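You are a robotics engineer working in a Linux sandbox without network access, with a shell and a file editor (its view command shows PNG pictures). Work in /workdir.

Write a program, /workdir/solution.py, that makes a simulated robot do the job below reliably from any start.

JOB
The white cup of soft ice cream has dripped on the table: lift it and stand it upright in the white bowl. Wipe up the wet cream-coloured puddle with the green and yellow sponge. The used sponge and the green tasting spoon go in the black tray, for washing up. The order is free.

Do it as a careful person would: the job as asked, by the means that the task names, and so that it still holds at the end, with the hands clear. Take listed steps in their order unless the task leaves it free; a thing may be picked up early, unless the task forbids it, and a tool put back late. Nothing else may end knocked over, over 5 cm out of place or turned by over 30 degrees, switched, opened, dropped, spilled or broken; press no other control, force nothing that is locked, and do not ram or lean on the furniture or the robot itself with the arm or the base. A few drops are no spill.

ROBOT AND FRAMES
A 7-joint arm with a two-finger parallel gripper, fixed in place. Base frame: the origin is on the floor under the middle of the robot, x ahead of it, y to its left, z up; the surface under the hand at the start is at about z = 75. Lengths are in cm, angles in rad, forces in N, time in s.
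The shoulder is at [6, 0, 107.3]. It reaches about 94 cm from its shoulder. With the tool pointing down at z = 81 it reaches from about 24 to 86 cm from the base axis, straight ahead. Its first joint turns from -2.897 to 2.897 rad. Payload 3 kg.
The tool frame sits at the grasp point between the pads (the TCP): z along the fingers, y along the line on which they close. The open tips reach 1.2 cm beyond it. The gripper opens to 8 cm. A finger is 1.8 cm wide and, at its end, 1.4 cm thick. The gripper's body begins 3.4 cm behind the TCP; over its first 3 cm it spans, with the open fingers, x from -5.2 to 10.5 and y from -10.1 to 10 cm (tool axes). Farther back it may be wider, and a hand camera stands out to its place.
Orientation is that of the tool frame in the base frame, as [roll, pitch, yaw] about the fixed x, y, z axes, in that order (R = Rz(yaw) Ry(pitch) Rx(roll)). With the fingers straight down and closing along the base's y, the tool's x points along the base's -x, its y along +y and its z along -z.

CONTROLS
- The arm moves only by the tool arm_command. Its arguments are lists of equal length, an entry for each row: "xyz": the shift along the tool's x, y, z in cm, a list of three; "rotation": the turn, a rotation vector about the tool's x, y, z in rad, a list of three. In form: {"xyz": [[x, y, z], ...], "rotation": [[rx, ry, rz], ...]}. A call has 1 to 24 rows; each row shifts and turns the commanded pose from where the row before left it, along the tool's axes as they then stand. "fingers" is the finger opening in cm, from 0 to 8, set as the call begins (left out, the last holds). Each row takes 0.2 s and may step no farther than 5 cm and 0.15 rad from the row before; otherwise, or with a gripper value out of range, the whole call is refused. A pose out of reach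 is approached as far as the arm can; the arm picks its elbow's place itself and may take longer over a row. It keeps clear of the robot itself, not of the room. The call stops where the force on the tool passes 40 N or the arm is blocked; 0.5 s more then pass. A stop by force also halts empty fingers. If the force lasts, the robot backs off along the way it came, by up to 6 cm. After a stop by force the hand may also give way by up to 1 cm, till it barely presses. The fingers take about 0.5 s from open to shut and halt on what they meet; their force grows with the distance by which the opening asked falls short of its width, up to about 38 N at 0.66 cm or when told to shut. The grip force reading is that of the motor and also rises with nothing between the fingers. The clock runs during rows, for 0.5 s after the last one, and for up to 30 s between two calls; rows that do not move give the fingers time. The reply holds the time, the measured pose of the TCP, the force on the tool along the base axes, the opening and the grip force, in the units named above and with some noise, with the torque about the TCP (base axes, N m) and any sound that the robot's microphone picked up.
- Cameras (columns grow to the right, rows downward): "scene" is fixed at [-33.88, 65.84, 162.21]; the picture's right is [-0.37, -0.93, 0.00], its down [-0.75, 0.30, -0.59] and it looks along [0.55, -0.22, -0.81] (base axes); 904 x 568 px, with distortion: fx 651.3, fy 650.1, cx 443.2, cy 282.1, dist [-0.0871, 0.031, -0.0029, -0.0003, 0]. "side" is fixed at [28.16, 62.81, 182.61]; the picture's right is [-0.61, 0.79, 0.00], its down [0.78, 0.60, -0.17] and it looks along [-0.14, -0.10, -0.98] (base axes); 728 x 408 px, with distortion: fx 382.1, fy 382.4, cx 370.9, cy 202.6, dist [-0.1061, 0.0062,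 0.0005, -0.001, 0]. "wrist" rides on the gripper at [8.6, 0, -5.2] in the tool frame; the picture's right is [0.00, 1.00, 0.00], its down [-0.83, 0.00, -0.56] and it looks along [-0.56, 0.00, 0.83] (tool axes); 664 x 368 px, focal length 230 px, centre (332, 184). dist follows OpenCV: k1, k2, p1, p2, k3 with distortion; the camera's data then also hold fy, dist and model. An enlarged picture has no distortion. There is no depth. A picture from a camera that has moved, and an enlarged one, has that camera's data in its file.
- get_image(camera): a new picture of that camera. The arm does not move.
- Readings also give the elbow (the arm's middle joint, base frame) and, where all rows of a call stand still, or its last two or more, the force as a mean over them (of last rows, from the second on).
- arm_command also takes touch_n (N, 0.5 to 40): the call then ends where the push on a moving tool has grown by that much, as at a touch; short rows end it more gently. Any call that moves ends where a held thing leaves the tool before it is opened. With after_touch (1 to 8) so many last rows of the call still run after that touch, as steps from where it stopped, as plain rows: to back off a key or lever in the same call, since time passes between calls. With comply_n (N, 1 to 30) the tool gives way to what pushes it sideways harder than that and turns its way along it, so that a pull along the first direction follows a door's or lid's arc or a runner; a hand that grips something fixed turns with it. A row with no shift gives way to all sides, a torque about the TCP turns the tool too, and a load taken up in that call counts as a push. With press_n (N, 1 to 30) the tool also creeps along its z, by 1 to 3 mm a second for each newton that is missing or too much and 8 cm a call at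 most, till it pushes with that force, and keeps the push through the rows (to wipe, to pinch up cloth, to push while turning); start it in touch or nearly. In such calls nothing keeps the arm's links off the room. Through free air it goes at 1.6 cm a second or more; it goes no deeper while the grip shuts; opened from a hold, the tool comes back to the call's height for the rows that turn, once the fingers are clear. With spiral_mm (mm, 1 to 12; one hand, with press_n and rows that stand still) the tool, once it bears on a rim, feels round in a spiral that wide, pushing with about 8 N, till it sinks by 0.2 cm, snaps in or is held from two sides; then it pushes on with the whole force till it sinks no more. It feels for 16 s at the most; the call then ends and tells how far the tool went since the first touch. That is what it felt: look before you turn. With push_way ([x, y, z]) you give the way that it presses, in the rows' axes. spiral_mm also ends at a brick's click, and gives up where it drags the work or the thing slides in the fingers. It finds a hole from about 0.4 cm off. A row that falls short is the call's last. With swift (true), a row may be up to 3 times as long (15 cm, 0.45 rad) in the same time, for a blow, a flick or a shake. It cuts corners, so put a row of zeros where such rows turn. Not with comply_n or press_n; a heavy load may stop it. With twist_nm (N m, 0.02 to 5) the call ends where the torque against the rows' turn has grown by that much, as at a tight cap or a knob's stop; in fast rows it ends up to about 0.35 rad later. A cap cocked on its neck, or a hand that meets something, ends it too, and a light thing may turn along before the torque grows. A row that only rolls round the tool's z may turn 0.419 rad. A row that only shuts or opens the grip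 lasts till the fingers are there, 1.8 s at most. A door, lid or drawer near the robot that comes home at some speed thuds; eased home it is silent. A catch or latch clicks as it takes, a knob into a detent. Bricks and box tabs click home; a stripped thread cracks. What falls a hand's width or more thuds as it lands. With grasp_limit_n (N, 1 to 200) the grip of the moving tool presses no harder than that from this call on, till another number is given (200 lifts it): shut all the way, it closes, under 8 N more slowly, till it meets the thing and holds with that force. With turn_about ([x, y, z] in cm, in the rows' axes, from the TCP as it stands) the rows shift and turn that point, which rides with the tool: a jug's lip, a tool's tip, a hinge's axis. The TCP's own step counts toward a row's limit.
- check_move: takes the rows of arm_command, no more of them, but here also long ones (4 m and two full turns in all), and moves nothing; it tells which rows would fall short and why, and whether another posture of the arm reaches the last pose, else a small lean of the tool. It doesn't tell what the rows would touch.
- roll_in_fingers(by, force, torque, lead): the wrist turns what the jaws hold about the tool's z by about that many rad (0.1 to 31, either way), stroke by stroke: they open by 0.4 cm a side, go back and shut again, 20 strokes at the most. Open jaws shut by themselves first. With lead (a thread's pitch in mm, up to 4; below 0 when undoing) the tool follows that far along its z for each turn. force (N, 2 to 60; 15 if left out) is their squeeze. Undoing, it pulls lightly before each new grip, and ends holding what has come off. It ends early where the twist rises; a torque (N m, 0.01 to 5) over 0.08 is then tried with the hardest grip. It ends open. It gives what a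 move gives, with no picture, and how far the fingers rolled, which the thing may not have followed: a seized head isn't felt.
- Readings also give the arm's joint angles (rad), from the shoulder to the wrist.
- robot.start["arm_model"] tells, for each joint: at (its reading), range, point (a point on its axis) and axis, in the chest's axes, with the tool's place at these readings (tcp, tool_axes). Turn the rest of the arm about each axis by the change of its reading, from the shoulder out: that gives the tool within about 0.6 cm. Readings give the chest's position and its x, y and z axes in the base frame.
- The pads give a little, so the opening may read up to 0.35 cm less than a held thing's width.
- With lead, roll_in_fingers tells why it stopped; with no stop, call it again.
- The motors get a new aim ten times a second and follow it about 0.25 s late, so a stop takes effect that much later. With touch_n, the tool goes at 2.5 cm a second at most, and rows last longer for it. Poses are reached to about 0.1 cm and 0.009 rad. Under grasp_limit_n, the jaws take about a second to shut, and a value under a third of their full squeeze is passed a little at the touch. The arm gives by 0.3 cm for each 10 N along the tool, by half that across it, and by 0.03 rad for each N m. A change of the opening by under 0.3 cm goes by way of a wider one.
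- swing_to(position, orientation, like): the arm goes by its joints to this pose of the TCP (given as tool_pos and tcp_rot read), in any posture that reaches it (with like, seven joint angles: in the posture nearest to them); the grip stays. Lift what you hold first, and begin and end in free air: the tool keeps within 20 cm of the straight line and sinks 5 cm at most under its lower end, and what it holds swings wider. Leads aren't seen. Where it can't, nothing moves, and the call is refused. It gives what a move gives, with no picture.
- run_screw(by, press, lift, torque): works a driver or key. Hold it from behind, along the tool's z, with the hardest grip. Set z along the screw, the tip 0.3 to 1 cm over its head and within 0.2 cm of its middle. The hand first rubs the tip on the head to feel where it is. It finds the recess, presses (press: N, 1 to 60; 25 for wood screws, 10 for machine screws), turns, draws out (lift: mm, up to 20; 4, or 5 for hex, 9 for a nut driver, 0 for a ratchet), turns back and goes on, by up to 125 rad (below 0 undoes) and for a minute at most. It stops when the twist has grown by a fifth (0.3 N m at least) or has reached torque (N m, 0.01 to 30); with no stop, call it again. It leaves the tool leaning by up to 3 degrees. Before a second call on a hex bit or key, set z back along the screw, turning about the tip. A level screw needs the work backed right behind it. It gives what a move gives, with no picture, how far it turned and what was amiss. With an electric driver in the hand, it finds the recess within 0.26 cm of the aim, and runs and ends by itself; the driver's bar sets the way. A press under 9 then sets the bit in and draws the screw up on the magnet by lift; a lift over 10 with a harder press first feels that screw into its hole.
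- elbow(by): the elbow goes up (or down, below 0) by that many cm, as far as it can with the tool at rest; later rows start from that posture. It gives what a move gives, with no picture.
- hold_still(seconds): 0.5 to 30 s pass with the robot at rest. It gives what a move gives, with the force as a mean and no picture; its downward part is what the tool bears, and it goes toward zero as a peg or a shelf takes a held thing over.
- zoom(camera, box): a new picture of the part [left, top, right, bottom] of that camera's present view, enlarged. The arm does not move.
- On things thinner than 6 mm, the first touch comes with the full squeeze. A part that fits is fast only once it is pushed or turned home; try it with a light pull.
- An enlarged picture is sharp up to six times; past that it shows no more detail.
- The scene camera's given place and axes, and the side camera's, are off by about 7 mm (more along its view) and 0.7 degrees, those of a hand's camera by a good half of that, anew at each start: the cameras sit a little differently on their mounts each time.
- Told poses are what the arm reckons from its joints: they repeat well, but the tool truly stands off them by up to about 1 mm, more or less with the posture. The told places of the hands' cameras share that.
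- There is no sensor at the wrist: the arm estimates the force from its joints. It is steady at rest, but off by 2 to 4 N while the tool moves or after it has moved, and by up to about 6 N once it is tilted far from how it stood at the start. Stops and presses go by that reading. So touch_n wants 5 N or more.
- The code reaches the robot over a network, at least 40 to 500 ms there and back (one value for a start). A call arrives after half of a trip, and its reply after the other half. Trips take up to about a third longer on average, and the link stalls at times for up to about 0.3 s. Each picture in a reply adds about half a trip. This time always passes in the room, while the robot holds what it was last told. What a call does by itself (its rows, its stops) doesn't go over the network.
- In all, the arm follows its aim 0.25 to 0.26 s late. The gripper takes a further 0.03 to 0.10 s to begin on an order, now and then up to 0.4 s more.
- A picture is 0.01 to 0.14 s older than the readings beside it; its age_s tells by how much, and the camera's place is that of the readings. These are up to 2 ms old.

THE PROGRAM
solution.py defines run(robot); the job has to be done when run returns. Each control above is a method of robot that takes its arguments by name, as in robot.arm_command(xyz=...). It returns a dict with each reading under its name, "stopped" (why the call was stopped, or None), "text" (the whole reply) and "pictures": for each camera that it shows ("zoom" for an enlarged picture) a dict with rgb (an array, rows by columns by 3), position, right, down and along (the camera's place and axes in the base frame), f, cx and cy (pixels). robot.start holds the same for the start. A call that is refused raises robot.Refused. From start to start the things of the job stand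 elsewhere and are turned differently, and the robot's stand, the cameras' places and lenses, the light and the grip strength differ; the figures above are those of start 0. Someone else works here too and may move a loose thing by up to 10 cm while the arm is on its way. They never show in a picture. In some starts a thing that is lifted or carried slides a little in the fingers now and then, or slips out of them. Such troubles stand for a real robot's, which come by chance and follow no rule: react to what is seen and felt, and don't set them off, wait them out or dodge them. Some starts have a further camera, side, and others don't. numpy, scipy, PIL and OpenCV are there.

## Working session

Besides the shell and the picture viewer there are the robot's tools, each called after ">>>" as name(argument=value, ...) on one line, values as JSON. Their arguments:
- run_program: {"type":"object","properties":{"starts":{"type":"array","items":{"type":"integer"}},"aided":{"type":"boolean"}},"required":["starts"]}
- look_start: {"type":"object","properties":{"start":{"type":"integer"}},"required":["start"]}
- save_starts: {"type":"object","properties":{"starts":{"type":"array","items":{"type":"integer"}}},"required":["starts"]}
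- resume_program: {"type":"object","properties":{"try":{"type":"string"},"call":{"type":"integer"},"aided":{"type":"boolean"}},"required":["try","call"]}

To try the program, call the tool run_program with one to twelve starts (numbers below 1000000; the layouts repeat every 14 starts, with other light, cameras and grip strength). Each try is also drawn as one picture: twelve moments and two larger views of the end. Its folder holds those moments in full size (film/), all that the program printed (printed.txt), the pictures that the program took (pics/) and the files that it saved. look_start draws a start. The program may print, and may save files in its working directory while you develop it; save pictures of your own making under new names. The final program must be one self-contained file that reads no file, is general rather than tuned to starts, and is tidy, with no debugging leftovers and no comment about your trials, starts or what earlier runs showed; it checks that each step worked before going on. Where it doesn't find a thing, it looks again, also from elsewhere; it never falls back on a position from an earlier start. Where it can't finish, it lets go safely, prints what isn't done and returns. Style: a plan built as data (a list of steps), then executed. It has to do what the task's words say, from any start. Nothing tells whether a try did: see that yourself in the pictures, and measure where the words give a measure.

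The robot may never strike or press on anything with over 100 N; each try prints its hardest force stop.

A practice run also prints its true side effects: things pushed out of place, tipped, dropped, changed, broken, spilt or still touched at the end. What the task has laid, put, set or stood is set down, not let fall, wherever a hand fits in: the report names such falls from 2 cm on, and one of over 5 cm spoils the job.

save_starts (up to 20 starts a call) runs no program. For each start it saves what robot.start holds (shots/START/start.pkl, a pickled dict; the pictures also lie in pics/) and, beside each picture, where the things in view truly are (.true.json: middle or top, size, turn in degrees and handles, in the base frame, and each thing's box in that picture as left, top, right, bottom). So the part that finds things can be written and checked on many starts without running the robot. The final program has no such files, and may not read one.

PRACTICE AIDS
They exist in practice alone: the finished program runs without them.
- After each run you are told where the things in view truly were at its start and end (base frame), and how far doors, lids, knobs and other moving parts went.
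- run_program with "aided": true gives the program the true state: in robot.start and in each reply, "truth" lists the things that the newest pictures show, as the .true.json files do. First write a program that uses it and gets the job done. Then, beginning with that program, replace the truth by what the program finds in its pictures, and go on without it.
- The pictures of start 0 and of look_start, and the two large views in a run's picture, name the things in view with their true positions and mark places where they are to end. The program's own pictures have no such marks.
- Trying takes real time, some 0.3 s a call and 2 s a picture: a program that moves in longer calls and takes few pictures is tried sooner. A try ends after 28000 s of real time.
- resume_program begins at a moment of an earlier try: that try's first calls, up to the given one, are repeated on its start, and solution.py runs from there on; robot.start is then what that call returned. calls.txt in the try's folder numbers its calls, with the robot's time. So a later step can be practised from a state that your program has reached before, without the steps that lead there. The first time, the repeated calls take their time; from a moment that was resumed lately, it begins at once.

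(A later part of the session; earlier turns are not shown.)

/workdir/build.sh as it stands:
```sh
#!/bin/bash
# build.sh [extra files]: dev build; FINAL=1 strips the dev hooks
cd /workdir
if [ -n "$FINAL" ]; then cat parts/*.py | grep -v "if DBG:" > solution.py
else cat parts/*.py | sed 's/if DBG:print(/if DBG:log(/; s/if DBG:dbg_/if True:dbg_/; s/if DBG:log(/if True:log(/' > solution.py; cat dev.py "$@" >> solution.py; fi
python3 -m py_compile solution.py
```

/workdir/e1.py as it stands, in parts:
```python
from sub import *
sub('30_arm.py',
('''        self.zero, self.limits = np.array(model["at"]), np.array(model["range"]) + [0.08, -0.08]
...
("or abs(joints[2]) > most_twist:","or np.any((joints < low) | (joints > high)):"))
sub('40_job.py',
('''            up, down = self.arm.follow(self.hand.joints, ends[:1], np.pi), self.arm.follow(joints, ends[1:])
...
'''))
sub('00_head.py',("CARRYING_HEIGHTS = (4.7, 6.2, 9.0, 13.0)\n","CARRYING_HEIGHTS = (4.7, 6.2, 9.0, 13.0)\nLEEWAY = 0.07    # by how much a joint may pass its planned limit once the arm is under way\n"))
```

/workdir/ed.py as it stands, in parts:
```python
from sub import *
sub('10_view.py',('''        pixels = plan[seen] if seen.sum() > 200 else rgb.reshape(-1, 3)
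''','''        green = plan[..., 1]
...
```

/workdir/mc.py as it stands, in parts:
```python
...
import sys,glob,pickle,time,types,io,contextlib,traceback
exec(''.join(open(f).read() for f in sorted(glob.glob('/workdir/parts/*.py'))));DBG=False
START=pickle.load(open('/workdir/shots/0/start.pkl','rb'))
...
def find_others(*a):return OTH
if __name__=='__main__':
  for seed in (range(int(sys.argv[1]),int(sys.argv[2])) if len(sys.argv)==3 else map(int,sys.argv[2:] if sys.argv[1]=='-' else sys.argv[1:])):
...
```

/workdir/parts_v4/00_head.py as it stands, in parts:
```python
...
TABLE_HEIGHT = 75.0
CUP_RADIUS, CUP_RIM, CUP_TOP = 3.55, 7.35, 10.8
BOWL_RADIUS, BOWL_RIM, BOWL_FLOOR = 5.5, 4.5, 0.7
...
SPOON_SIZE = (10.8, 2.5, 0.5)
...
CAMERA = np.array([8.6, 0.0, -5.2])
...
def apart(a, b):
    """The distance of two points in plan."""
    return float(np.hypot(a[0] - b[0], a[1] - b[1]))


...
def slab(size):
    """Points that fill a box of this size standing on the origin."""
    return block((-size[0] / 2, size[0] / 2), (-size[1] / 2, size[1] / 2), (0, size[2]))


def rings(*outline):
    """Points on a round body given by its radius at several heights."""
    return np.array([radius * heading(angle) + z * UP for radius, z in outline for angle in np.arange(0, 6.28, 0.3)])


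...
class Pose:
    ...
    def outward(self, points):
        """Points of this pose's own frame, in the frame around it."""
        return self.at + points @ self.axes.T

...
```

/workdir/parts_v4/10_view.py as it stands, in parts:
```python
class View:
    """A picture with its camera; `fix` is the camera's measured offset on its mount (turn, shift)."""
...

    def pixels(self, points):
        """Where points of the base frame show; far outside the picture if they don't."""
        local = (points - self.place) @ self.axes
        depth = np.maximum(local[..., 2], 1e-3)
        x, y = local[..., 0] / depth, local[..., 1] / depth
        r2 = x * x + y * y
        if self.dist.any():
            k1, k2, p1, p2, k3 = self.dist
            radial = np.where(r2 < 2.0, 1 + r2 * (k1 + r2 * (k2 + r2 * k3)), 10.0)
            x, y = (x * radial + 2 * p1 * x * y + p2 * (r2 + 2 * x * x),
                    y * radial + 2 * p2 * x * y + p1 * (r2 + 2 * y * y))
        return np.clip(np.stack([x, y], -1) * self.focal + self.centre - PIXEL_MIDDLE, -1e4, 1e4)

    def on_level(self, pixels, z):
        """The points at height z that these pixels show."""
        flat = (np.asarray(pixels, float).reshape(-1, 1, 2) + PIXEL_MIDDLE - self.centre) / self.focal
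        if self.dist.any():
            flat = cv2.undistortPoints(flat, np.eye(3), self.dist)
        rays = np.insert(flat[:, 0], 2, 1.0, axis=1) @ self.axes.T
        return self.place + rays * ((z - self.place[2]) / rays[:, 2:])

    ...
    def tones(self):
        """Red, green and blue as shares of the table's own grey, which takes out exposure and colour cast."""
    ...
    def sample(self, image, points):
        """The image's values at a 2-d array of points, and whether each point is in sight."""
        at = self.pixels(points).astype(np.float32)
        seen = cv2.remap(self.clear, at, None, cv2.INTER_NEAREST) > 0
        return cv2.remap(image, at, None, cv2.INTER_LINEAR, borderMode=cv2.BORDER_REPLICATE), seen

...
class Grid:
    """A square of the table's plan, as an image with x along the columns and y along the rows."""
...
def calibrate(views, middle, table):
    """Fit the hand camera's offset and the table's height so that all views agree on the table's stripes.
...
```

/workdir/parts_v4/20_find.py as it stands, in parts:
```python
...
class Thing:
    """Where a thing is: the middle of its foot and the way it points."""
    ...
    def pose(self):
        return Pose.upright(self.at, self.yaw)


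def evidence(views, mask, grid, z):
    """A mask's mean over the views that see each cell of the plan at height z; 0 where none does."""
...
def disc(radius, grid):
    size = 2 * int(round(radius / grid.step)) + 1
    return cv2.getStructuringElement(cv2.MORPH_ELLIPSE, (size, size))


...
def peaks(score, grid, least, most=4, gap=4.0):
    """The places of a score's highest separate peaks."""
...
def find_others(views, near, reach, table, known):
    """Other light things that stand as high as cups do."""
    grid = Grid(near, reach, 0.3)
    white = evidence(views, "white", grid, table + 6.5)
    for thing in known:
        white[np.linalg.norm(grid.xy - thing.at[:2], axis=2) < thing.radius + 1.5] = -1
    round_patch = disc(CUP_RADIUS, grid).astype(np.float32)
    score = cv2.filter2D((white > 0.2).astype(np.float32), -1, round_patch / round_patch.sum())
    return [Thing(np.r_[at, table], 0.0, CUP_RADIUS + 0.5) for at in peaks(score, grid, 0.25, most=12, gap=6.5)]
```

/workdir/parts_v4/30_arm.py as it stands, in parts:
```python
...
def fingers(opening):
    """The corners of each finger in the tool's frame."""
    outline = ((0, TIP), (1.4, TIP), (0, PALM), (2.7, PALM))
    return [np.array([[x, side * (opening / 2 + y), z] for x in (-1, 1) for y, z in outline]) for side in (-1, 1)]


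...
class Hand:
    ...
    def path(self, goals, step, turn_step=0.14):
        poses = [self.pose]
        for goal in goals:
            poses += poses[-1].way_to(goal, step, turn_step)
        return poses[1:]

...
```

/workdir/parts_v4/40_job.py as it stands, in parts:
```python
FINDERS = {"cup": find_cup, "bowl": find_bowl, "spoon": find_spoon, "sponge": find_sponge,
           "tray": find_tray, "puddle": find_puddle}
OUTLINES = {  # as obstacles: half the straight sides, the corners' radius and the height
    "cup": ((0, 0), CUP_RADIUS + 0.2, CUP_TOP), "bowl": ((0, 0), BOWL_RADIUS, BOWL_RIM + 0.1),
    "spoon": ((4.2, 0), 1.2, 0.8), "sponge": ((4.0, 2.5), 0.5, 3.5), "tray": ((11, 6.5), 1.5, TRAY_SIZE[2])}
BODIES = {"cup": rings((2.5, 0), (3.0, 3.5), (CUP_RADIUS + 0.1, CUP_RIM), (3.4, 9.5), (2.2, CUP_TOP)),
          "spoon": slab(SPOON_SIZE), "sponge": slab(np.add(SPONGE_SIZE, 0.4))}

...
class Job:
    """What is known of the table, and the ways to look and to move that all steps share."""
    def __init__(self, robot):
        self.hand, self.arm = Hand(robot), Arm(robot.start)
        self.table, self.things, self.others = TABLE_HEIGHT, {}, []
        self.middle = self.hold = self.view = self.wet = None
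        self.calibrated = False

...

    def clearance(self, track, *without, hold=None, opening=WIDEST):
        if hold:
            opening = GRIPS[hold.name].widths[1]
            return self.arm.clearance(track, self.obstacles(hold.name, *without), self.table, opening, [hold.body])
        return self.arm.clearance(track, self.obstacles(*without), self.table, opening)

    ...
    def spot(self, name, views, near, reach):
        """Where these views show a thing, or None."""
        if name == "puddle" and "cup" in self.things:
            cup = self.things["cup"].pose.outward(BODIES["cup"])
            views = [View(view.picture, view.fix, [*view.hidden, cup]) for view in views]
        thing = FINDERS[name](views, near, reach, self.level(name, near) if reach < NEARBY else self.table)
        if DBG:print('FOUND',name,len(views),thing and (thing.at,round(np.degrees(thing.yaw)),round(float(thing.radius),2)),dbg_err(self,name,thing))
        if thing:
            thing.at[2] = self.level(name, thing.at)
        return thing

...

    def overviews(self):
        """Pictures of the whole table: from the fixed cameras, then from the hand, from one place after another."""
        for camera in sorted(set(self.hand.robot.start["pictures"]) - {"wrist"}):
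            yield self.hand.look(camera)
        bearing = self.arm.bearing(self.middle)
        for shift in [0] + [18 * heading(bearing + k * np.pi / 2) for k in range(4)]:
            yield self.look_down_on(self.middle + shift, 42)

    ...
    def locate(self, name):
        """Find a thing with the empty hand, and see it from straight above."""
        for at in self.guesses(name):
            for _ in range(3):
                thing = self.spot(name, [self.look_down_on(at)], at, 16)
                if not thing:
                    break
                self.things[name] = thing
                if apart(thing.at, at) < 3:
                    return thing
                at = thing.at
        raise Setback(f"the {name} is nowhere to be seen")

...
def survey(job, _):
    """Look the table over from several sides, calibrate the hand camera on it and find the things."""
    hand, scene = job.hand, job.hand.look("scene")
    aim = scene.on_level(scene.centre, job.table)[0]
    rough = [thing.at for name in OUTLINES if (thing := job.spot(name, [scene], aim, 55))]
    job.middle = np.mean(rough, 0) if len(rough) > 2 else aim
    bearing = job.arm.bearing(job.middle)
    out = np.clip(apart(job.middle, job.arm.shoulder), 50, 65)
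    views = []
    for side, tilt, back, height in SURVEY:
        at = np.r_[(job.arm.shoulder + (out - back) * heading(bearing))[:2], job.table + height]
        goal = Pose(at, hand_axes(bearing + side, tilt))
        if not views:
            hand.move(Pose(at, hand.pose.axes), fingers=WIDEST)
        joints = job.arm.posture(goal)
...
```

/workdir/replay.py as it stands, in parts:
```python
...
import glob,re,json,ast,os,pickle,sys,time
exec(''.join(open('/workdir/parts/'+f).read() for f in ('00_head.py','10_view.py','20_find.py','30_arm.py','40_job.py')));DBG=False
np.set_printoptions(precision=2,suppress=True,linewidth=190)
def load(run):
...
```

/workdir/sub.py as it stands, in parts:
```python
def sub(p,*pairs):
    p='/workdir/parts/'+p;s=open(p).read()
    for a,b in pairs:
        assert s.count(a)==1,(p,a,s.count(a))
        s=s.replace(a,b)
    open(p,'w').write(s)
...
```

```bash
cd /workdir; cat t_oth.py; python3 - <<'E'
import json,glob
for s in (2,5,13):
    d={}
    for f in glob.glob(f'shots/{s}/pics/*.true.json'):
        j=json.load(open(f)); L=j if isinstance(j,list) else j.get('things',j)
        for t in L: d[(t['name'],tuple(t.get('centre',t.get('top',[]))))]=t.get('size')
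    print(s,[(k,v) for k,v in d.items() if 'cup' in k[0] or 'spoon' in k[0]])
E
```

```text
from t_find import *
ims=[]
for s in [2,3,4,7,11,13,14,15]:
    o=pickle.load(open(f'runs/004_start{s}/out.pkl','rb'));V=o['views'];T=truth(o['start'])
    mk=lambda v:View(v['pic'],o['fix']['wrist'],fingers(v['tool_pos'],v['tcp_rot']))
    vs=[mk(V[i]) for i in (0,1,2,3,5)];grid=Grid([32,62],45,.3)
    e=evidence(vs,'white',grid,75+6.5)
    im=cv2.cvtColor(((e+1)*127).astype(np.uint8),cv2.COLOR_GRAY2BGR)
    for t in o['start']['truth']:
        if 'cup' in t['name'] or 'bowl' in t['name']:cv2.circle(im,tuple(((np.array(t['centre'][:2])-grid.corner)/.3).astype(int).tolist()),12,(0,0,255),1)
    ims.append(im)
    if s==2:print([(t['name'],t['centre'],t.get('size')) for t in o['start']['truth'] if 'moves' not in t])
cv2.imwrite('v/a.png',cv2.resize(np.vstack([np.hstack(ims[:4]),np.hstack(ims[4:])]),None,fx=1.3,fy=1.3))
2 [(('small white ice cream cup', (30.3, 45.5, 80.4)), [6.9, 6.9, 10.8]), (('tasting spoon', (42.4, 33.3, 75.2)), [10.8, 2.5, 0.5])]
5 [(('small white ice cream cup', (43.0, 61.9, 80.4)), [6.9, 6.9, 10.8]), (('tasting spoon', (47.5, 50.1, 75.2)), [10.8, 2.5, 0.5])]
13 [(('small white ice cream cup', (20.8, 56.5, 80.4)), [6.9, 6.9, 10.8]), (('tasting spoon', (44.7, 36.7, 75.2)), [10.8, 2.5, 0.5])]
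```

```bash
cd /workdir && cat > sv.py <<'E'
"""survey views of unaided runs -> sv.pkl"""
import glob,json,pickle,sys,os
exec(''.join(open('/workdir/parts/'+f).read() for f in ('00_head.py','10_view.py','20_find.py','30_arm.py','40_job.py')).replace('if DBG:','if False:'))
def pic(p):
    j=json.load(open(p[:-3]+'json'));d={k:(np.array(v) if isinstance(v,list) else v) for k,v in j.items()};d['rgb']=cv2.imread(p)[...,::-1].copy();return d
def hid(d,opening=8):
    v=View(d);cam=np.array([[0,1,0],[-.829,0,-.559],[-.559,0,.829]]).T;R=v.axes@Rotation.from_matrix(cam).as_matrix().T;pose=Pose(v.place-R@CAMERA,R)
    return [pose.outward(c*[1.2,1,1]+[0,0,.2]) for c in fingers(opening)]
if __name__=='__main__':
    out=pickle.load(open('sv.pkl','rb')) if os.path.exists('sv.pkl') else {}
    for d in sys.argv[1:]:
        if d in out: continue
        fs=sorted(f for f in glob.glob(d+'/pics/*wrist.png') if '/000_' not in f)[:7]
        P=[pic(f) for f in fs];V=[View(p,hidden=hid(p)) for p in P[:5]]
        sc=View(pic(d+'/pics/001_scene.png'));aim=sc.on_level(sc.centre,75)[0]
        rough={n:t.at for n in OUTLINES if (t:=FINDERS[n]([sc],aim,55,75.))};mid=np.mean(list(rough.values()),0)
        fix,table,n=calibrate(V,mid,75.);V=[View(v.picture,fix,v.hidden) for v in V];T={}
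        for n in FINDERS:
            W=V
            if n=='puddle' and T.get('cup'):W=[View(v.picture,v.fix,[*v.hidden,T['cup'].pose.outward(BODIES['cup'])]) for v in V]
            T[n]=FINDERS[n](W,mid,45,table)
        out[d]=dict(files=fs,fix=fix,mid=mid,rough=rough,T={n:(t.at,t.yaw,t.radius) for n,t in T.items() if t})
        print(d[-12:],'miss',[n for n,t in T.items() if not t],'rough err',{n:round(apart(a,T[n].at)) for n,a in rough.items() if T[n] and apart(a,T[n].at)>5},'no rough',[n for n in OUTLINES if n not in rough],flush=True)
    pickle.dump(out,open('sv.pkl','wb'))
E
time python3 sv.py runs/017_* runs/018_* runs/019_* | grep -v "miss \[\] rough err {} no rough \[\]"
```

```text
017_start100 miss [] rough err {} no rough ['spoon']
018_start114 miss [] rough err {'cup': 24} no rough []
018_start115 miss [] rough err {'tray': 27} no rough []
018_start116 miss [] rough err {} no rough ['spoon']
018_start121 miss [] rough err {'tray': 24} no rough []
018_start122 miss [] rough err {} no rough ['spoon']
_start678901 miss [] rough err {} no rough ['sponge']
_start808082 miss [] rough err {'cup': 62} no rough []
real	2m29.909s
user	2m24.337s
sys	0m7.173s
```

```bash
cd /workdir && cat > t_oth2.py <<'E'
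from sv import *
D=pickle.load(open('sv.pkl','rb'))
def things(o):return {n:Thing(*t) for n,t in o['T'].items()}
def new_map(views,grid,table):
    points=grid.at(table+6.5);total=count=1e-9
    for view in views:
        values,seen=view.sample(view.white,points);ray=view.place-points
        w=seen*(ray[...,2]/np.linalg.norm(ray,axis=2))**8
        total,count=total+values*w,count+w
    return (total/count).astype(np.float32)*(count>1e-6)
ims=[]
keys=[k for k in D if any(s in k for s in sys.argv[1:])] if len(sys.argv)>1 else list(D)
for d in keys:
    o=D[d];T=things(o);P=[pic(f) for f in o['files']];V=[View(p,o['fix'],hid(p)) for p in P]
    old=find_others(V[:5],o['mid'],45,75.,[T[n] for n in('cup','bowl','puddle')])
    bodies=[T['cup'].pose.outward(BODIES['cup']),T['bowl'].pose.outward(rings((3.5,0),(5.9,4.7))),T['puddle'].pose.outward(rings((T['puddle'].radius,0)))]
    W=[View(v.picture,v.fix,[*v.hidden,*bodies]) for v in V];grid=Grid((38,66),40,.3)
    for views,mp in ((V[:5],evidence(V[:5],'white',grid,81.5)),(W,new_map(W,grid,75.))):
        im=cv2.cvtColor(((mp+1)*127).astype(np.uint8),cv2.COLOR_GRAY2BGR)
        c=lambda at:tuple(((np.array(at[:2])-grid.corner)/.3).astype(int).tolist())
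        if views is W:
            rp=disc(CUP_RADIUS,grid).astype(np.float32);sc=cv2.filter2D((mp>.2).astype(np.float32),-1,rp/rp.sum())
            found=list(peaks(sc,grid,.25,most=12,gap=6.5))
        else:found=[t.at for t in old]
        for at in found:cv2.circle(im,c(at),13,(0,0,255),1)
        for n in('cup','bowl'):cv2.circle(im,c(T[n].at),int(T[n].radius/.3),(0,255,0),1)
        cv2.putText(im,d[-6:],(4,14),0,.45,(0,255,255),1);ims.append(im)
while len(ims)%8:ims.append(ims[0]*0)
cv2.imwrite('v/a.png',cv2.resize(np.vstack([np.hstack(ims[i:i+8]) for i in range(0,len(ims),8)]),None,fx=.85,fy=.85,interpolation=cv2.INTER_AREA))
E
python3 t_oth2.py 808082 017_ 40322 999990 314159
```

```text
(no output)
```

View /workdir/v/a.png

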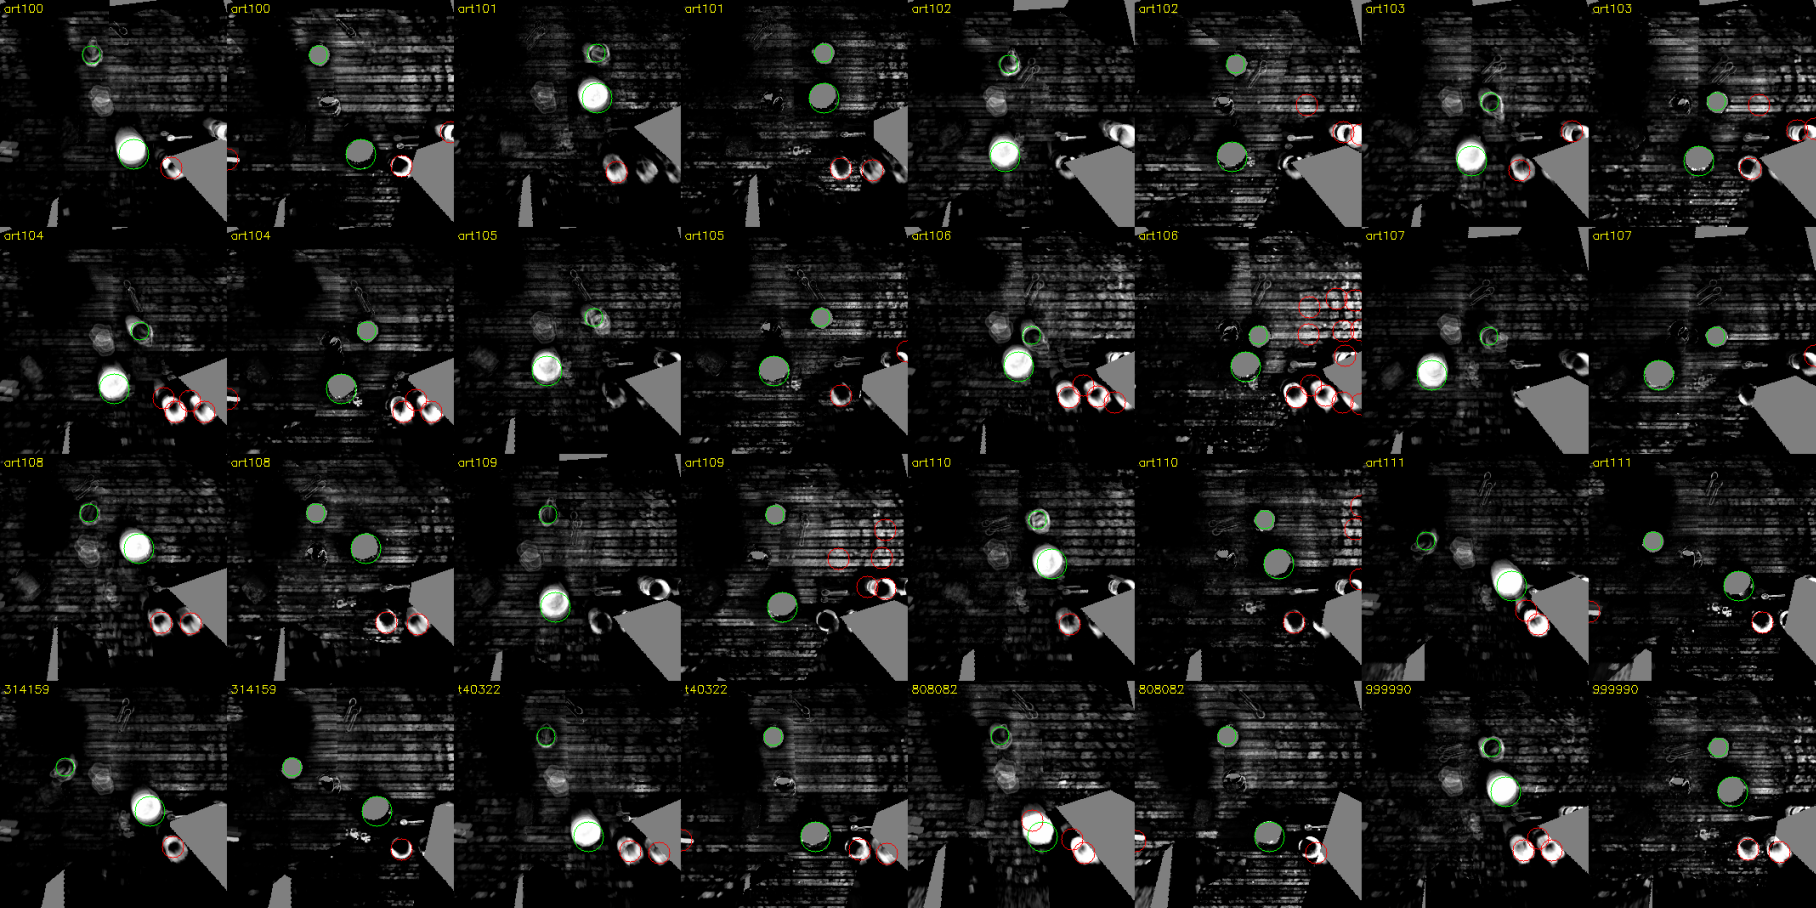

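```bash
cd /workdir && cat > t_oth3.py <<'E'
from sv import *
import re
D=pickle.load(open('sv.pkl','rb'))
def things(o):return {n:Thing(*t) for n,t in o['T'].items()}
OFF={2:(5,0),6:(5,5),11:(-5,0),13:(5,0)}
def shift(d):return np.array(OFF.get(int(d.split('start')[1])%14,(0,0)))
def plainness(view,grid,table):
    """+1 where the table's dark stripes don't show"""
    tone,seen=view.sample(view.tones[1],grid.at(table+6.5))
    return tone,seen
rows=[]
for d,o in D.items():
    T=things(o);P=[pic(f) for f in o['files']];V=[View(p,o['fix'],hid(p)) for p in P]
    bodies=[T['cup'].pose.outward(BODIES['cup']),T['bowl'].pose.outward(rings((3.5,0),(6.2,4.7))),T['puddle'].pose.outward(rings((T['puddle'].radius,0)))]
    W=[View(v.picture,v.fix,[*v.hidden,*bodies]) for v in V];K=[T[n] for n in('cup','bowl','puddle')]
    f=lambda vs:[np.round(t.at[:2]-shift(d)).astype(int).tolist() for t in find_others(vs,o['mid'],45,75.,K) if 25<t.at[1]<95 and -2<t.at[0]-shift(d)[0]<62]
    print(d[-6:],'old',f(V[:5]),'| masked',f(W[:5]),'| +top',f(W),flush=True)
E
python3 t_oth3.py
```

```text
art100 old [[54, 85]] | masked [[54, 86]] | +top [[54, 84]]
art101 old [[55, 87]] | masked [[55, 87]] | +top [[55, 87]]
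art102 old [] | masked [] | +top []
art103 old [[54, 86]] | masked [[55, 86]] | +top [[55, 86]]
art104 old [[55, 86], [60, 82], [51, 81]] | masked [[55, 86], [60, 82], [51, 81]] | +top [[55, 86], [60, 82]]
art105 old [] | masked [] | +top []
art106 old [[55, 86], [60, 82]] | masked [[55, 85], [60, 82]] | +top [[55, 86], [60, 82]]
art107 old [] | masked [] | +top []
art108 old [[55, 86]] | masked [[55, 86]] | +top [[55, 86]]
art109 old [] | masked [] | +top []
art110 old [[55, 86]] | masked [[55, 86]] | +top [[55, 86]]
art111 old [[55, 86], [51, 81]] | masked [[55, 86], [51, 81]] | +top [[55, 86]]
art112 old [[55, 86]] | masked [[55, 86], [51, 81]] | +top [[55, 86], [51, 81]]
art113 old [[55, 86]] | masked [[55, 86], [61, 83]] | +top [[55, 86], [61, 83]]
art114 old [[55, 86]] | masked [[55, 86], [60, 82], [52, 80]] | +top [[55, 86], [60, 82]]
art115 old [[55, 86], [52, 80], [60, 60]] | masked [[55, 86], [52, 81], [60, 60]] | +top [[54, 86], [57, 91]]
art116 old [[54, 84]] | masked [[54, 84]] | +top [[54, 84]]
art117 old [[55, 86]] | masked [[55, 86]] | +top [[55, 86]]
art118 old [[55, 86]] | masked [[55, 86], [51, 81]] | +top [[55, 86]]
art119 old [[55, 86]] | masked [[55, 86]] | +top [[54, 85]]
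art120 old [[55, 86]] | masked [[55, 86], [62, 80]] | +top [[55, 86], [62, 80]]
art121 old [] | masked [] | +top [[54, 85]]
art122 old [[54, 86]] | masked [[54, 86]] | +top [[54, 86]]
art123 old [[54, 85]] | masked [[54, 85]] | +top [[54, 85]]
123456 old [] | masked [] | +top []
t17011 old [[55, 87]] | masked [[55, 87], [51, 82]] | +top [[55, 86]]
250001 old [[55, 86]] | masked [[55, 86]] | +top [[55, 85]]
314159 old [[54, 85]] | masked [[54, 85]] | +top [[54, 85]]
t40322 old [[55, 86]] | masked [[55, 86]] | +top [[56, 86]]
420015 old [[55, 86]] | masked [[55, 86]] | +top [[55, 86]]
rt5004 old [[55, 86], [50, 81], [60, 64]] | masked [[55, 86], [59, 64], [50, 81]] | +top [[55, 86]]
555555 old [[54, 85]] | masked [[54, 85]] | +top [[54, 85], [60, 82]]
678901 old [[55, 86]] | masked [[55, 86], [61, 88]] | +top [[55, 86]]
t77777 old [[55, 86]] | masked [[55, 86]] | +top [[55, 86]]
808082 old [[55, 87], [37, 75], [51, 82]] | masked [[55, 87], [51, 82]] | +top [[57, 87]]
999990 old [[55, 86], [60, 82]] | masked [[55, 86], [60, 82]] | +top [[54, 85]]
```

```bash
cd /workdir && cat > t_oth4.py <<'E'
from sv import *
D=pickle.load(open('sv.pkl','rb'))
def things(o):return {n:Thing(*t) for n,t in o['T'].items()}
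OFF={2:(5,0),6:(5,5),11:(-5,0),13:(5,0)}
def shift(d):return np.array(OFF.get(int(d.split('start')[1])%14,(0,0)))
res={}
for d,o in D.items():
    T=things(o);P=[pic(f) for f in o['files']];V=[View(p,o['fix'],hid(p)) for p in P]
    bodies=[T['cup'].pose.outward(BODIES['cup']),T['bowl'].pose.outward(rings((3.5,0),(6.2,4.7))),T['puddle'].pose.outward(rings((T['puddle'].radius,0)))]
    W=[View(v.picture,v.fix,[*v.hidden,*bodies]) for v in V];K=[T[n] for n in('cup','bowl','puddle')]
    grid=Grid(o['mid'],45,.3);rp=disc(CUP_RADIUS,grid).astype(np.float32)
    for vn,vs in (('raw5',V[:5]),('m5',W[:5]),('raw7',V),('m7',W)):
        E={z:evidence(vs,'white',grid,75+z) for z in (2.5,4,6.5,7.5)}
        for z in E:
            for t in K:E[z][np.linalg.norm(grid.xy-t.at[:2],axis=2)<t.radius+1.5]=-1
        S={z:cv2.filter2D((E[z]>.2).astype(np.float32),-1,rp/rp.sum()) for z in E}
        for mn,sc,thr in (('6.5',S[6.5],.25),('7.5',S[7.5],.25),('min2.5',np.minimum(S[6.5],S[2.5]),.25),('min2.5/.18',np.minimum(S[6.5],S[2.5]),.18),('min4',np.minimum(S[7.5],S[4]),.25),('min4/.18',np.minimum(S[7.5],S[4]),.18)):
            F=[a-shift(d) for a in peaks(sc,grid,thr,most=12,gap=6.5)];F=[a for a in F if 25<a[1]<95 and -2<a[0]<62]
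            r=res.setdefault((vn,mn),[0,[]]);r[0]+=any(apart(a,(55,86))<3 for a in F)
            r[1]+=[np.round(a).astype(int).tolist() for a in F if apart(a,(55,86))>3 and not(a[0]>56.5 and a[1]>79)]
for k,v in res.items():print(k,'blue found',v[0],'phantoms',len(v[1]),v[1][:8])
E
python3 t_oth4.py
```

```text
('raw5', '6.5') blue found 30 phantoms 8 [[51, 81], [51, 81], [52, 80], [60, 60], [50, 81], [60, 64], [37, 75], [51, 82]]
('raw5', '7.5') blue found 27 phantoms 6 [[51, 79], [53, 83], [53, 83], [59, 63], [36, 74], [50, 80]]
('raw5', 'min2.5') blue found 2 phantoms 4 [[56, 89], [51, 81], [56, 90], [56, 89]]
('raw5', 'min2.5/.18') blue found 3 phantoms 6 [[56, 90], [56, 89], [51, 81], [56, 90], [56, 89], [49, 86]]
('raw5', 'min4') blue found 25 phantoms 0 []
('raw5', 'min4/.18') blue found 27 phantoms 2 [[62, 61], [60, 64]]
('m5', '6.5') blue found 30 phantoms 11 [[51, 81], [51, 81], [51, 81], [52, 80], [52, 81], [60, 60], [51, 81], [51, 82]]
('m5', '7.5') blue found 28 phantoms 8 [[50, 80], [51, 79], [59, 60], [53, 83], [53, 83], [57, 63], [49, 80], [50, 80]]
('m5', 'min2.5') blue found 3 phantoms 0 []
('m5', 'min2.5/.18') blue found 3 phantoms 0 []
('m5', 'min4') blue found 27 phantoms 1 [[62, 61]]
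('m5', 'min4/.18') blue found 29 phantoms 2 [[62, 61], [60, 64]]
('raw7', '6.5') blue found 30 phantoms 1 [[37, 75]]
('raw7', '7.5') blue found 28 phantoms 1 [[37, 75]]
('raw7', 'min2.5') blue found 4 phantoms 3 [[56, 90], [56, 91], [56, 89]]
('raw7', 'min2.5/.18') blue found 4 phantoms 6 [[56, 90], [56, 91], [56, 90], [56, 90], [56, 90], [56, 89]]
('raw7', 'min4') blue found 22 phantoms 0 []
('raw7', 'min4/.18') blue found 25 phantoms 0 []
('m7', '6.5') blue found 31 phantoms 1 [[51, 81]]
('m7', '7.5') blue found 31 phantoms 0 []
('m7', 'min2.5') blue found 4 phantoms 3 [[56, 90], [56, 89], [56, 89]]
('m7', 'min2.5/.18') blue found 4 phantoms 3 [[56, 90], [56, 89], [56, 89]]
('m7', 'min4') blue found 25 phantoms 0 []
('m7', 'min4/.18') blue found 27 phantoms 1 [[56, 89]]
```

```bash
cd /workdir && cat sub.py && cat > e_.py <<'E'
from sub import *
sub('20_find.py','white = evidence(views, "white", grid, table + 6.5)','white = evidence(views, "white", grid, table + CUP_RIM)')
sub('10_view.py','''    def pixels(self, points):''','''    def less(self, bodies):
        """The same view without what these bodies cover."""
        return View(self.picture, self.fix, [*self.hidden, *bodies])

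    def pixels(self, points):''')
sub('40_job.py','''          "spoon": slab(SPOON_SIZE),''','''          "bowl": rings((3.5, 0), (BOWL_RADIUS + 0.7, BOWL_RIM + 0.2)),
          "spoon": slab(SPOON_SIZE),''')
sub('40_job.py','self.table, self.things, self.others = TABLE_HEIGHT, {}, []','self.table, self.things, self.others, self.sights = TABLE_HEIGHT, {}, [], {}')
sub('40_job.py','''    def clearance(self, track, *without, hold''','''    def bodies(self, *names):
        return [self.things[name].pose.outward(BODIES[name]) for name in names if name in self.things]

    def clearance(self, track, *without, hold''')
sub('40_job.py','''        if name == "puddle" and "cup" in self.things:
            cup = self.things["cup"].pose.outward(BODIES["cup"])
            views = [View(view.picture, view.fix, [*view.hidden, cup]) for view in views]
''','''        if name == "puddle":
            views = [view.less(self.bodies("cup")) for view in views]
''')
sub('40_job.py','''    def overviews(self):''','''    def notice_others(self, views):
        """Work out anew what else stands on the table; these views take the place of earlier ones of their names."""
        self.sights.update({name: view.less(self.bodies("cup", "bowl")) for name, view in views.items()})
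        light_things = [self.things[name] for name in ("cup", "bowl", "puddle") if name in self.things]
        self.others = find_others(self.sights.values(), self.middle, 45, self.table, light_things)
        if DBG:print('OTHERS',[o.at[:2].round().tolist() for o in self.others if o.at[1]>20])

    def overviews(self):''')
sub('40_job.py','''                if apart(thing.at, at) < 3:
''','''                if apart(thing.at, at) < 3:
                    self.notice_others({name: self.view})
''')
sub('40_job.py','''    job.middle = np.mean(rough, 0) if len(rough) > 2 else aim
''','''    together = [at for at in rough if apart(at, np.median(rough, 0)) < 42]
    job.middle = np.mean(together, 0) if len(together) > 2 else aim
''')
E
python3 e_.py; grep -n -A8 'for name in FINDERS:' parts/40_job.py
```

```text
def sub(p,*pairs):
    p='/workdir/parts/'+p;s=open(p).read()
    for a,b in pairs:
        assert s.count(a)==1,(p,a,s.count(a))
        s=s.replace(a,b)
    open(p,'w').write(s)
def between(p,a,b,new):
    p='/workdir/parts/'+p;s=open(p).read();i=s.index(a);j=s.index(b,i) if b else len(s)
    open(p,'w').write(s[:i]+new+s[j:])
241:    for name in FINDERS:
242-        thing = job.spot(name, views, job.middle, 45)
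243-        if thing:
244-            job.things[name] = thing
245:    for name in FINDERS:
246-        with suppress(Setback):
247-            job.known(name)
248-    light_things = [job.things[name] for name in ("cup", "bowl", "puddle") if name in job.things]
249-    job.others = find_others(views, job.middle, 45, job.table, light_things)
250-    if DBG:print('OTHERS',[o.at[:2] for o in job.others])
251-
252-Traceback (most recent call last):
  File "/workdir/e_.py", line 2, in <module>
    sub('20_find.py','white = evidence(views, "white", grid, table + 6.5)','white = evidence(views, "white", grid, table + CUP_RIM)')
    ~~~^^^^^^^^^^^^^^^^^^^^^^^^^^^^^^^^^^^^^^^^^^^^^^^^^^^^^^^^^^^^^^^^^^^^^^^^^^^^^^^^^^^^^^^^^^^^^^^^^^^^^^^^^^^^^^^^^^^^^^^^^^^^^^
  File "/workdir/sub.py", line 3, in sub
    for a,b in pairs:
        ^^^
ValueError: too many values to unpack (expected 2)
```

```bash
cd /workdir && sed -i 's/^from sub import \*/import sub as S\nsub=lambda p,a,b:S.sub(p,(a,b))/' e_.py && cat >> e_.py <<'E'
sub('40_job.py','''    light_things = [job.things[name] for name in ("cup", "bowl", "puddle") if name in job.things]
    job.others = find_others(views, job.middle, 45, job.table, light_things)
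    if DBG:print('OTHERS',[o.at[:2] for o in job.others])
''','''    job.notice_others(dict(enumerate(views)))
''')
E
python3 e_.py && diff -r parts_v4 parts | grep -c '^[<>]'
cat > t_oth5.py <<'E'
"""others as the program would see them, with all overhead pictures of the unaided runs"""
from sv import *
D=pickle.load(open('sv.pkl','rb'))
OFF={2:(5,0),6:(5,5),11:(-5,0),13:(5,0)}
def shift(d):return np.array(OFF.get(int(d.split('start')[1])%14,(0,0)))
for d,o in D.items():
    job=Job.__new__(Job);job.table,job.others,job.sights,job.middle=75.,[],{},o['mid'];job.things={n:Thing(*t) for n,t in o['T'].items()};job.hold=None
    fs=sorted(f for f in glob.glob(d+'/pics/*wrist.png') if '/000_' not in f);mk=lambda p:View(p,o['fix'],hid(p))
    job.notice_others(dict(enumerate(mk(pic(f)) for f in fs[:5])));bad=set();blue=0;n=0
    for f in fs[5:]:
        j=json.load(open(f[:-3]+'json'))
        if not(abs(j['position'][2]-104)<.5):continue
        v=mk(pic(f))
        for name in ('cup','bowl','tray','spoon','sponge','puddle'):
            t=job.spot(name,[v],v.place,3)
            if t and apart(t.at,v.place)<3.5:
                job.things[name]=t;job.notice_others({name:v});n+=1
                F=[t.at[:2]-shift(d) for t in job.others];blue+=any(apart(a,(55,86))<3 for a in F)
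                bad|={tuple(int(x) for x in np.round(a/2)*2) for a in F if 22<a[1]<105 and -25<a[0]<64 and apart(a,(55,86))>3 and not(a[0]>56.5 and a[1]>79)}
                break
    print(d[-6:],n,'blue',blue,sorted(bad),flush=True)
E
time python3 t_oth5.py
```

```text
32
art100 11 blue 11 []
art101 15 blue 15 []
art102 11 blue 0 [(54, 84)]
art103 11 blue 11 []
art104 11 blue 11 []
art105 11 blue 0 []
art106 13 blue 13 []
art107 11 blue 0 []
art108 11 blue 11 []
art109 11 blue 0 []
art110 11 blue 11 []
art111 11 blue 11 []
art112 11 blue 11 [(50, 80)]
art113 13 blue 13 []
art114 13 blue 13 []
art115 11 blue 11 [(62, 62)]
art116 11 blue 0 [(54, 84)]
art117 15 blue 15 []
art118 13 blue 13 []
art119 11 blue 11 []
art120 14 blue 14 []
art121 11 blue 1 []
art122 11 blue 11 []
art123 11 blue 11 []
123456 11 blue 7 []
t17011 11 blue 11 []
250001 11 blue 11 []
314159 13 blue 13 []
t40322 11 blue 11 []
420015 11 blue 11 []
rt5004 11 blue 11 []
555555 11 blue 11 []
678901 13 blue 13 []
t77777 11 blue 11 []
808082 40 blue 40 []
999990 15 blue 15 []
real	2m6.726s
user	2m4.261s
sys	0m1.436s
```

```bash
cd /workdir && cat mc_real.py; grep -n "others" mc.py | cut -c1-220
```

```text
import mc,real,sys,io,contextlib,numpy as np
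from mc import *
moved=int(sys.argv[1]);n=0;bad=0;post=0
for s in range(14):
  for k in (range(int(sys.argv[2]),int(sys.argv[3])) if moved else [0]):
    T=real.real(s);g=np.random.default_rng(s*100+k);off=np.r_[np.array(real.PUD[s])-[30,64.4],0];what=''
    if moved:
        what=['cup','cup','sponge','spoon','bowl','tray'][k%6]
        for _ in range(300):
            t=Thing(T[what].at+g.uniform(4,10)*heading(g.uniform(0,7)),T[what].yaw+g.uniform(-.5,.5),T[what].radius)
            if apart(t.at,[6,0])<{'bowl':91,'sponge':83}.get(what,99) and apart(t.at,[6,0])>33 and all(ob(a,o).distance(edge(what,t)).min()>1.5 for a,o in T.items() if a not in(what,'puddle')) and ob(what,t).distance(np.c_[T['puddle'].points,75+0*T['puddle'].points[:,0]]).min()>0:T[what]=t;break
    mc.OTH=[Thing(np.array([x,y,75.])+off,0.,4.05) for x,y in[(55,86),(65,86),(72,72.5),(74,81)]];mc.ROB=R=Fake(T);out=io.StringIO()
    d=' '.join(f"{n}({t.at[0]:.0f},{t.at[1]:.0f},{np.degrees(t.yaw):.0f})" for n,t in T.items())
    j=Job(R);j.things=dict(T);j.others=mc.OTH;h=cup_would_hinder(j);post+=h
    with contextlib.redirect_stdout(out):mc.run(R)
    L=[l.split("': ")[-1] for l in dict.fromkeys(out.getvalue().strip().split('\n'))];n+=1;bad+='Not done' in L[-1]
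    if not moved or len(L)>1:print(s,k,what,'hinder',h,R.low,L,d if len(L)>1 else '',flush=True)
print(n,'failed',bad,'postponed',post)
13:    others=[Thing(np.array([x,y,75.])+off,0.,4.05) for x,y in[(55,86),(65,86),(72,72.5),(74,81)]]
23:    return T,others
72:def find_others(*a):return OTH
```

```bash
cd /workdir && sed -n 1,8p mc.py | cut -c1-200; sed -n 55,80p mc.py | cut -c1-220; sed 's/\[(55,86),(65,86),(72,72.5),(74,81)\]/[(55,86),(65,86),(72,72.5),(74,81),(50.5,80.5),(62,62),(60,82)]/' mc_real.py > mc_real2.py; ./build.sh; timeout 550 python3 mc_real2.py 0 2>&1 | tail -18
```

```text
"""kinematic dry run of the whole program on random layouts (perception replaced by truth): mc.py FIRST LAST"""
import sys,glob,pickle,time,types,io,contextlib,traceback
exec(''.join(open(f).read() for f in sorted(glob.glob('/workdir/parts/*.py'))));DBG=False
START=pickle.load(open('/workdir/shots/0/start.pkl','rb'))
def ob(n,t):h,r,top=OUTLINES[n];return Obstacle(t.at,t.yaw,h,r,t.at[2]+top)
def edge(n,t):
    h,r,_=OUTLINES[n];a=np.arange(0,6.28,.1);u=np.stack([np.cos(a),np.sin(a)],1)
    p=np.vstack([np.sign(u)*h+u*r,block((-h[0],h[0]),(-h[1]-r,h[1]+r),(0,0))[:,:2] if h[0] else u*0]);return t.pose.outward(np.c_[p,0*p[:,0]])
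        for a,b in zip(xyz,rotation):
            p=p@Pose(np.array(a),turn(b));q=s.arm.solve(p,s.q,rounds=20)
            if q is None:return s.st('fell short')
            s.q=q;s.check(q,'rows')
            if touch_n:
                w=p@s.rel if s.held else None
                if (w.at[2]<s.floor(s.held,w.at) if s.held else p.at[2]-1.2<75):return s.st('touch')
        return s.st()
def spot(self,name,views,near,reach):
    t=self.hand.robot.T[name]
    return Thing(t.at.copy(),t.yaw,t.radius,t.points) if apart(t.at,near)<reach else None
Job.spot=spot
Hand.look=lambda self,camera='wrist',hidden=():types.SimpleNamespace(place=self.pose.outward(CAMERA),picture=0,hidden=(),centre=0,on_level=lambda *a:[np.array([25,42,75.])])
def calibrate(*a):return np.zeros(6),75.,600
def View(*a):return None
def measure_cup_in_hand(job):pass
def find_film(v,p):return [] if ROB.wiped else p.points
def find_others(*a):return OTH
if __name__=='__main__':
  for seed in (range(int(sys.argv[1]),int(sys.argv[2])) if len(sys.argv)==3 else map(int,sys.argv[2:] if sys.argv[1]=='-' else sys.argv[1:])):
    T,OTH=layout(seed);d=' '.join(f"{n}({t.at[0]:.0f},{t.at[1]:.0f},{np.degrees(t.yaw):.0f})" for n,t in T.items());ROB=Fake(T);t0=time.time();out=io.StringIO()
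    with contextlib.redirect_stdout(out):
        try:run(ROB)
        except Exception:print('CRASH',traceback.format_exc()[-400:].replace('\n','|'))
    L=list(dict.fromkeys(out.getvalue().strip().split('\n')))
    print(seed,f'{time.time()-t0:.0f}s',ROB.low,'ok' if len(L)==1 and 'is done' in L[0] else (L,d),flush=True)
Traceback (most recent call last):
  File "/workdir/mc_real2.py", line 15, in <module>
    with contextlib.redirect_stdout(out):mc.run(R)
                                         ~~~~~~^^^
  File "<string>", line 1402, in run
  File "<string>", line 1402, in <genexpr>
  File "<string>", line 1378, in attempt
  File "<string>", line 1031, in survey
  File "<string>", line 961, in notice_others
AttributeError: 'NoneType' object has no attribute 'less'
```

```bash
cd /workdir && sed -i 's/^def find_others(\*a):return OTH/def notice_others(self,views):self.others=OTH\nJob.notice_others=notice_others/' mc.py; timeout 570 python3 mc_real2.py 0 2>&1 | tail -18 | cut -c1-250
```

```text
0 0  hinder False (2.0, 'rows', 'spoon', None) ['The job is done.'] 
1 0  hinder False (2.0, 'rows', 'spoon', None) ['The job is done.'] 
2 0  hinder False (1.5, 'rows', 'sponge', 'spoon') ['The job is done.'] 
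3 0  hinder False (2.0, 'rows', 'spoon', None) ['The job is done.'] 
4 0  hinder False (2.0, 'rows', 'spoon', None) ['The job is done.'] 
5 0  hinder False (1.5, 'rows', 'sponge', 'spoon') ['The job is done.'] 
6 0  hinder False (1.9, 'rows', 'spoon', None) ['The job is done.'] 
7 0  hinder False (1.4, 'rows', 'cup', 'sponge') ['The job is done.'] 
8 0  hinder False (0.4, 'rows', 'bowl', 'cup') ['The job is done.'] 
9 0  hinder False (0.8, 'rows', 'bowl', None) ['The job is done.'] 
10 0  hinder False (2.0, 'rows', 'spoon', None) ['The job is done.'] 
11 0  hinder False (1.4, 'rows', 'bowl', 'sponge') ['The job is done.'] 
12 0  hinder False (2.0, 'rows', 'spoon', None) ['The job is done.'] 
13 0  hinder False (2.0, 'rows', 'spoon', None) ['The job is done.'] 
14 failed 0 postponed 0
```

```bash
cd /workdir; FINAL=1 ./build.sh && awk 'length>120' solution.py | wc -l; grep -c DBG solution.py
```

```text
0
0
```

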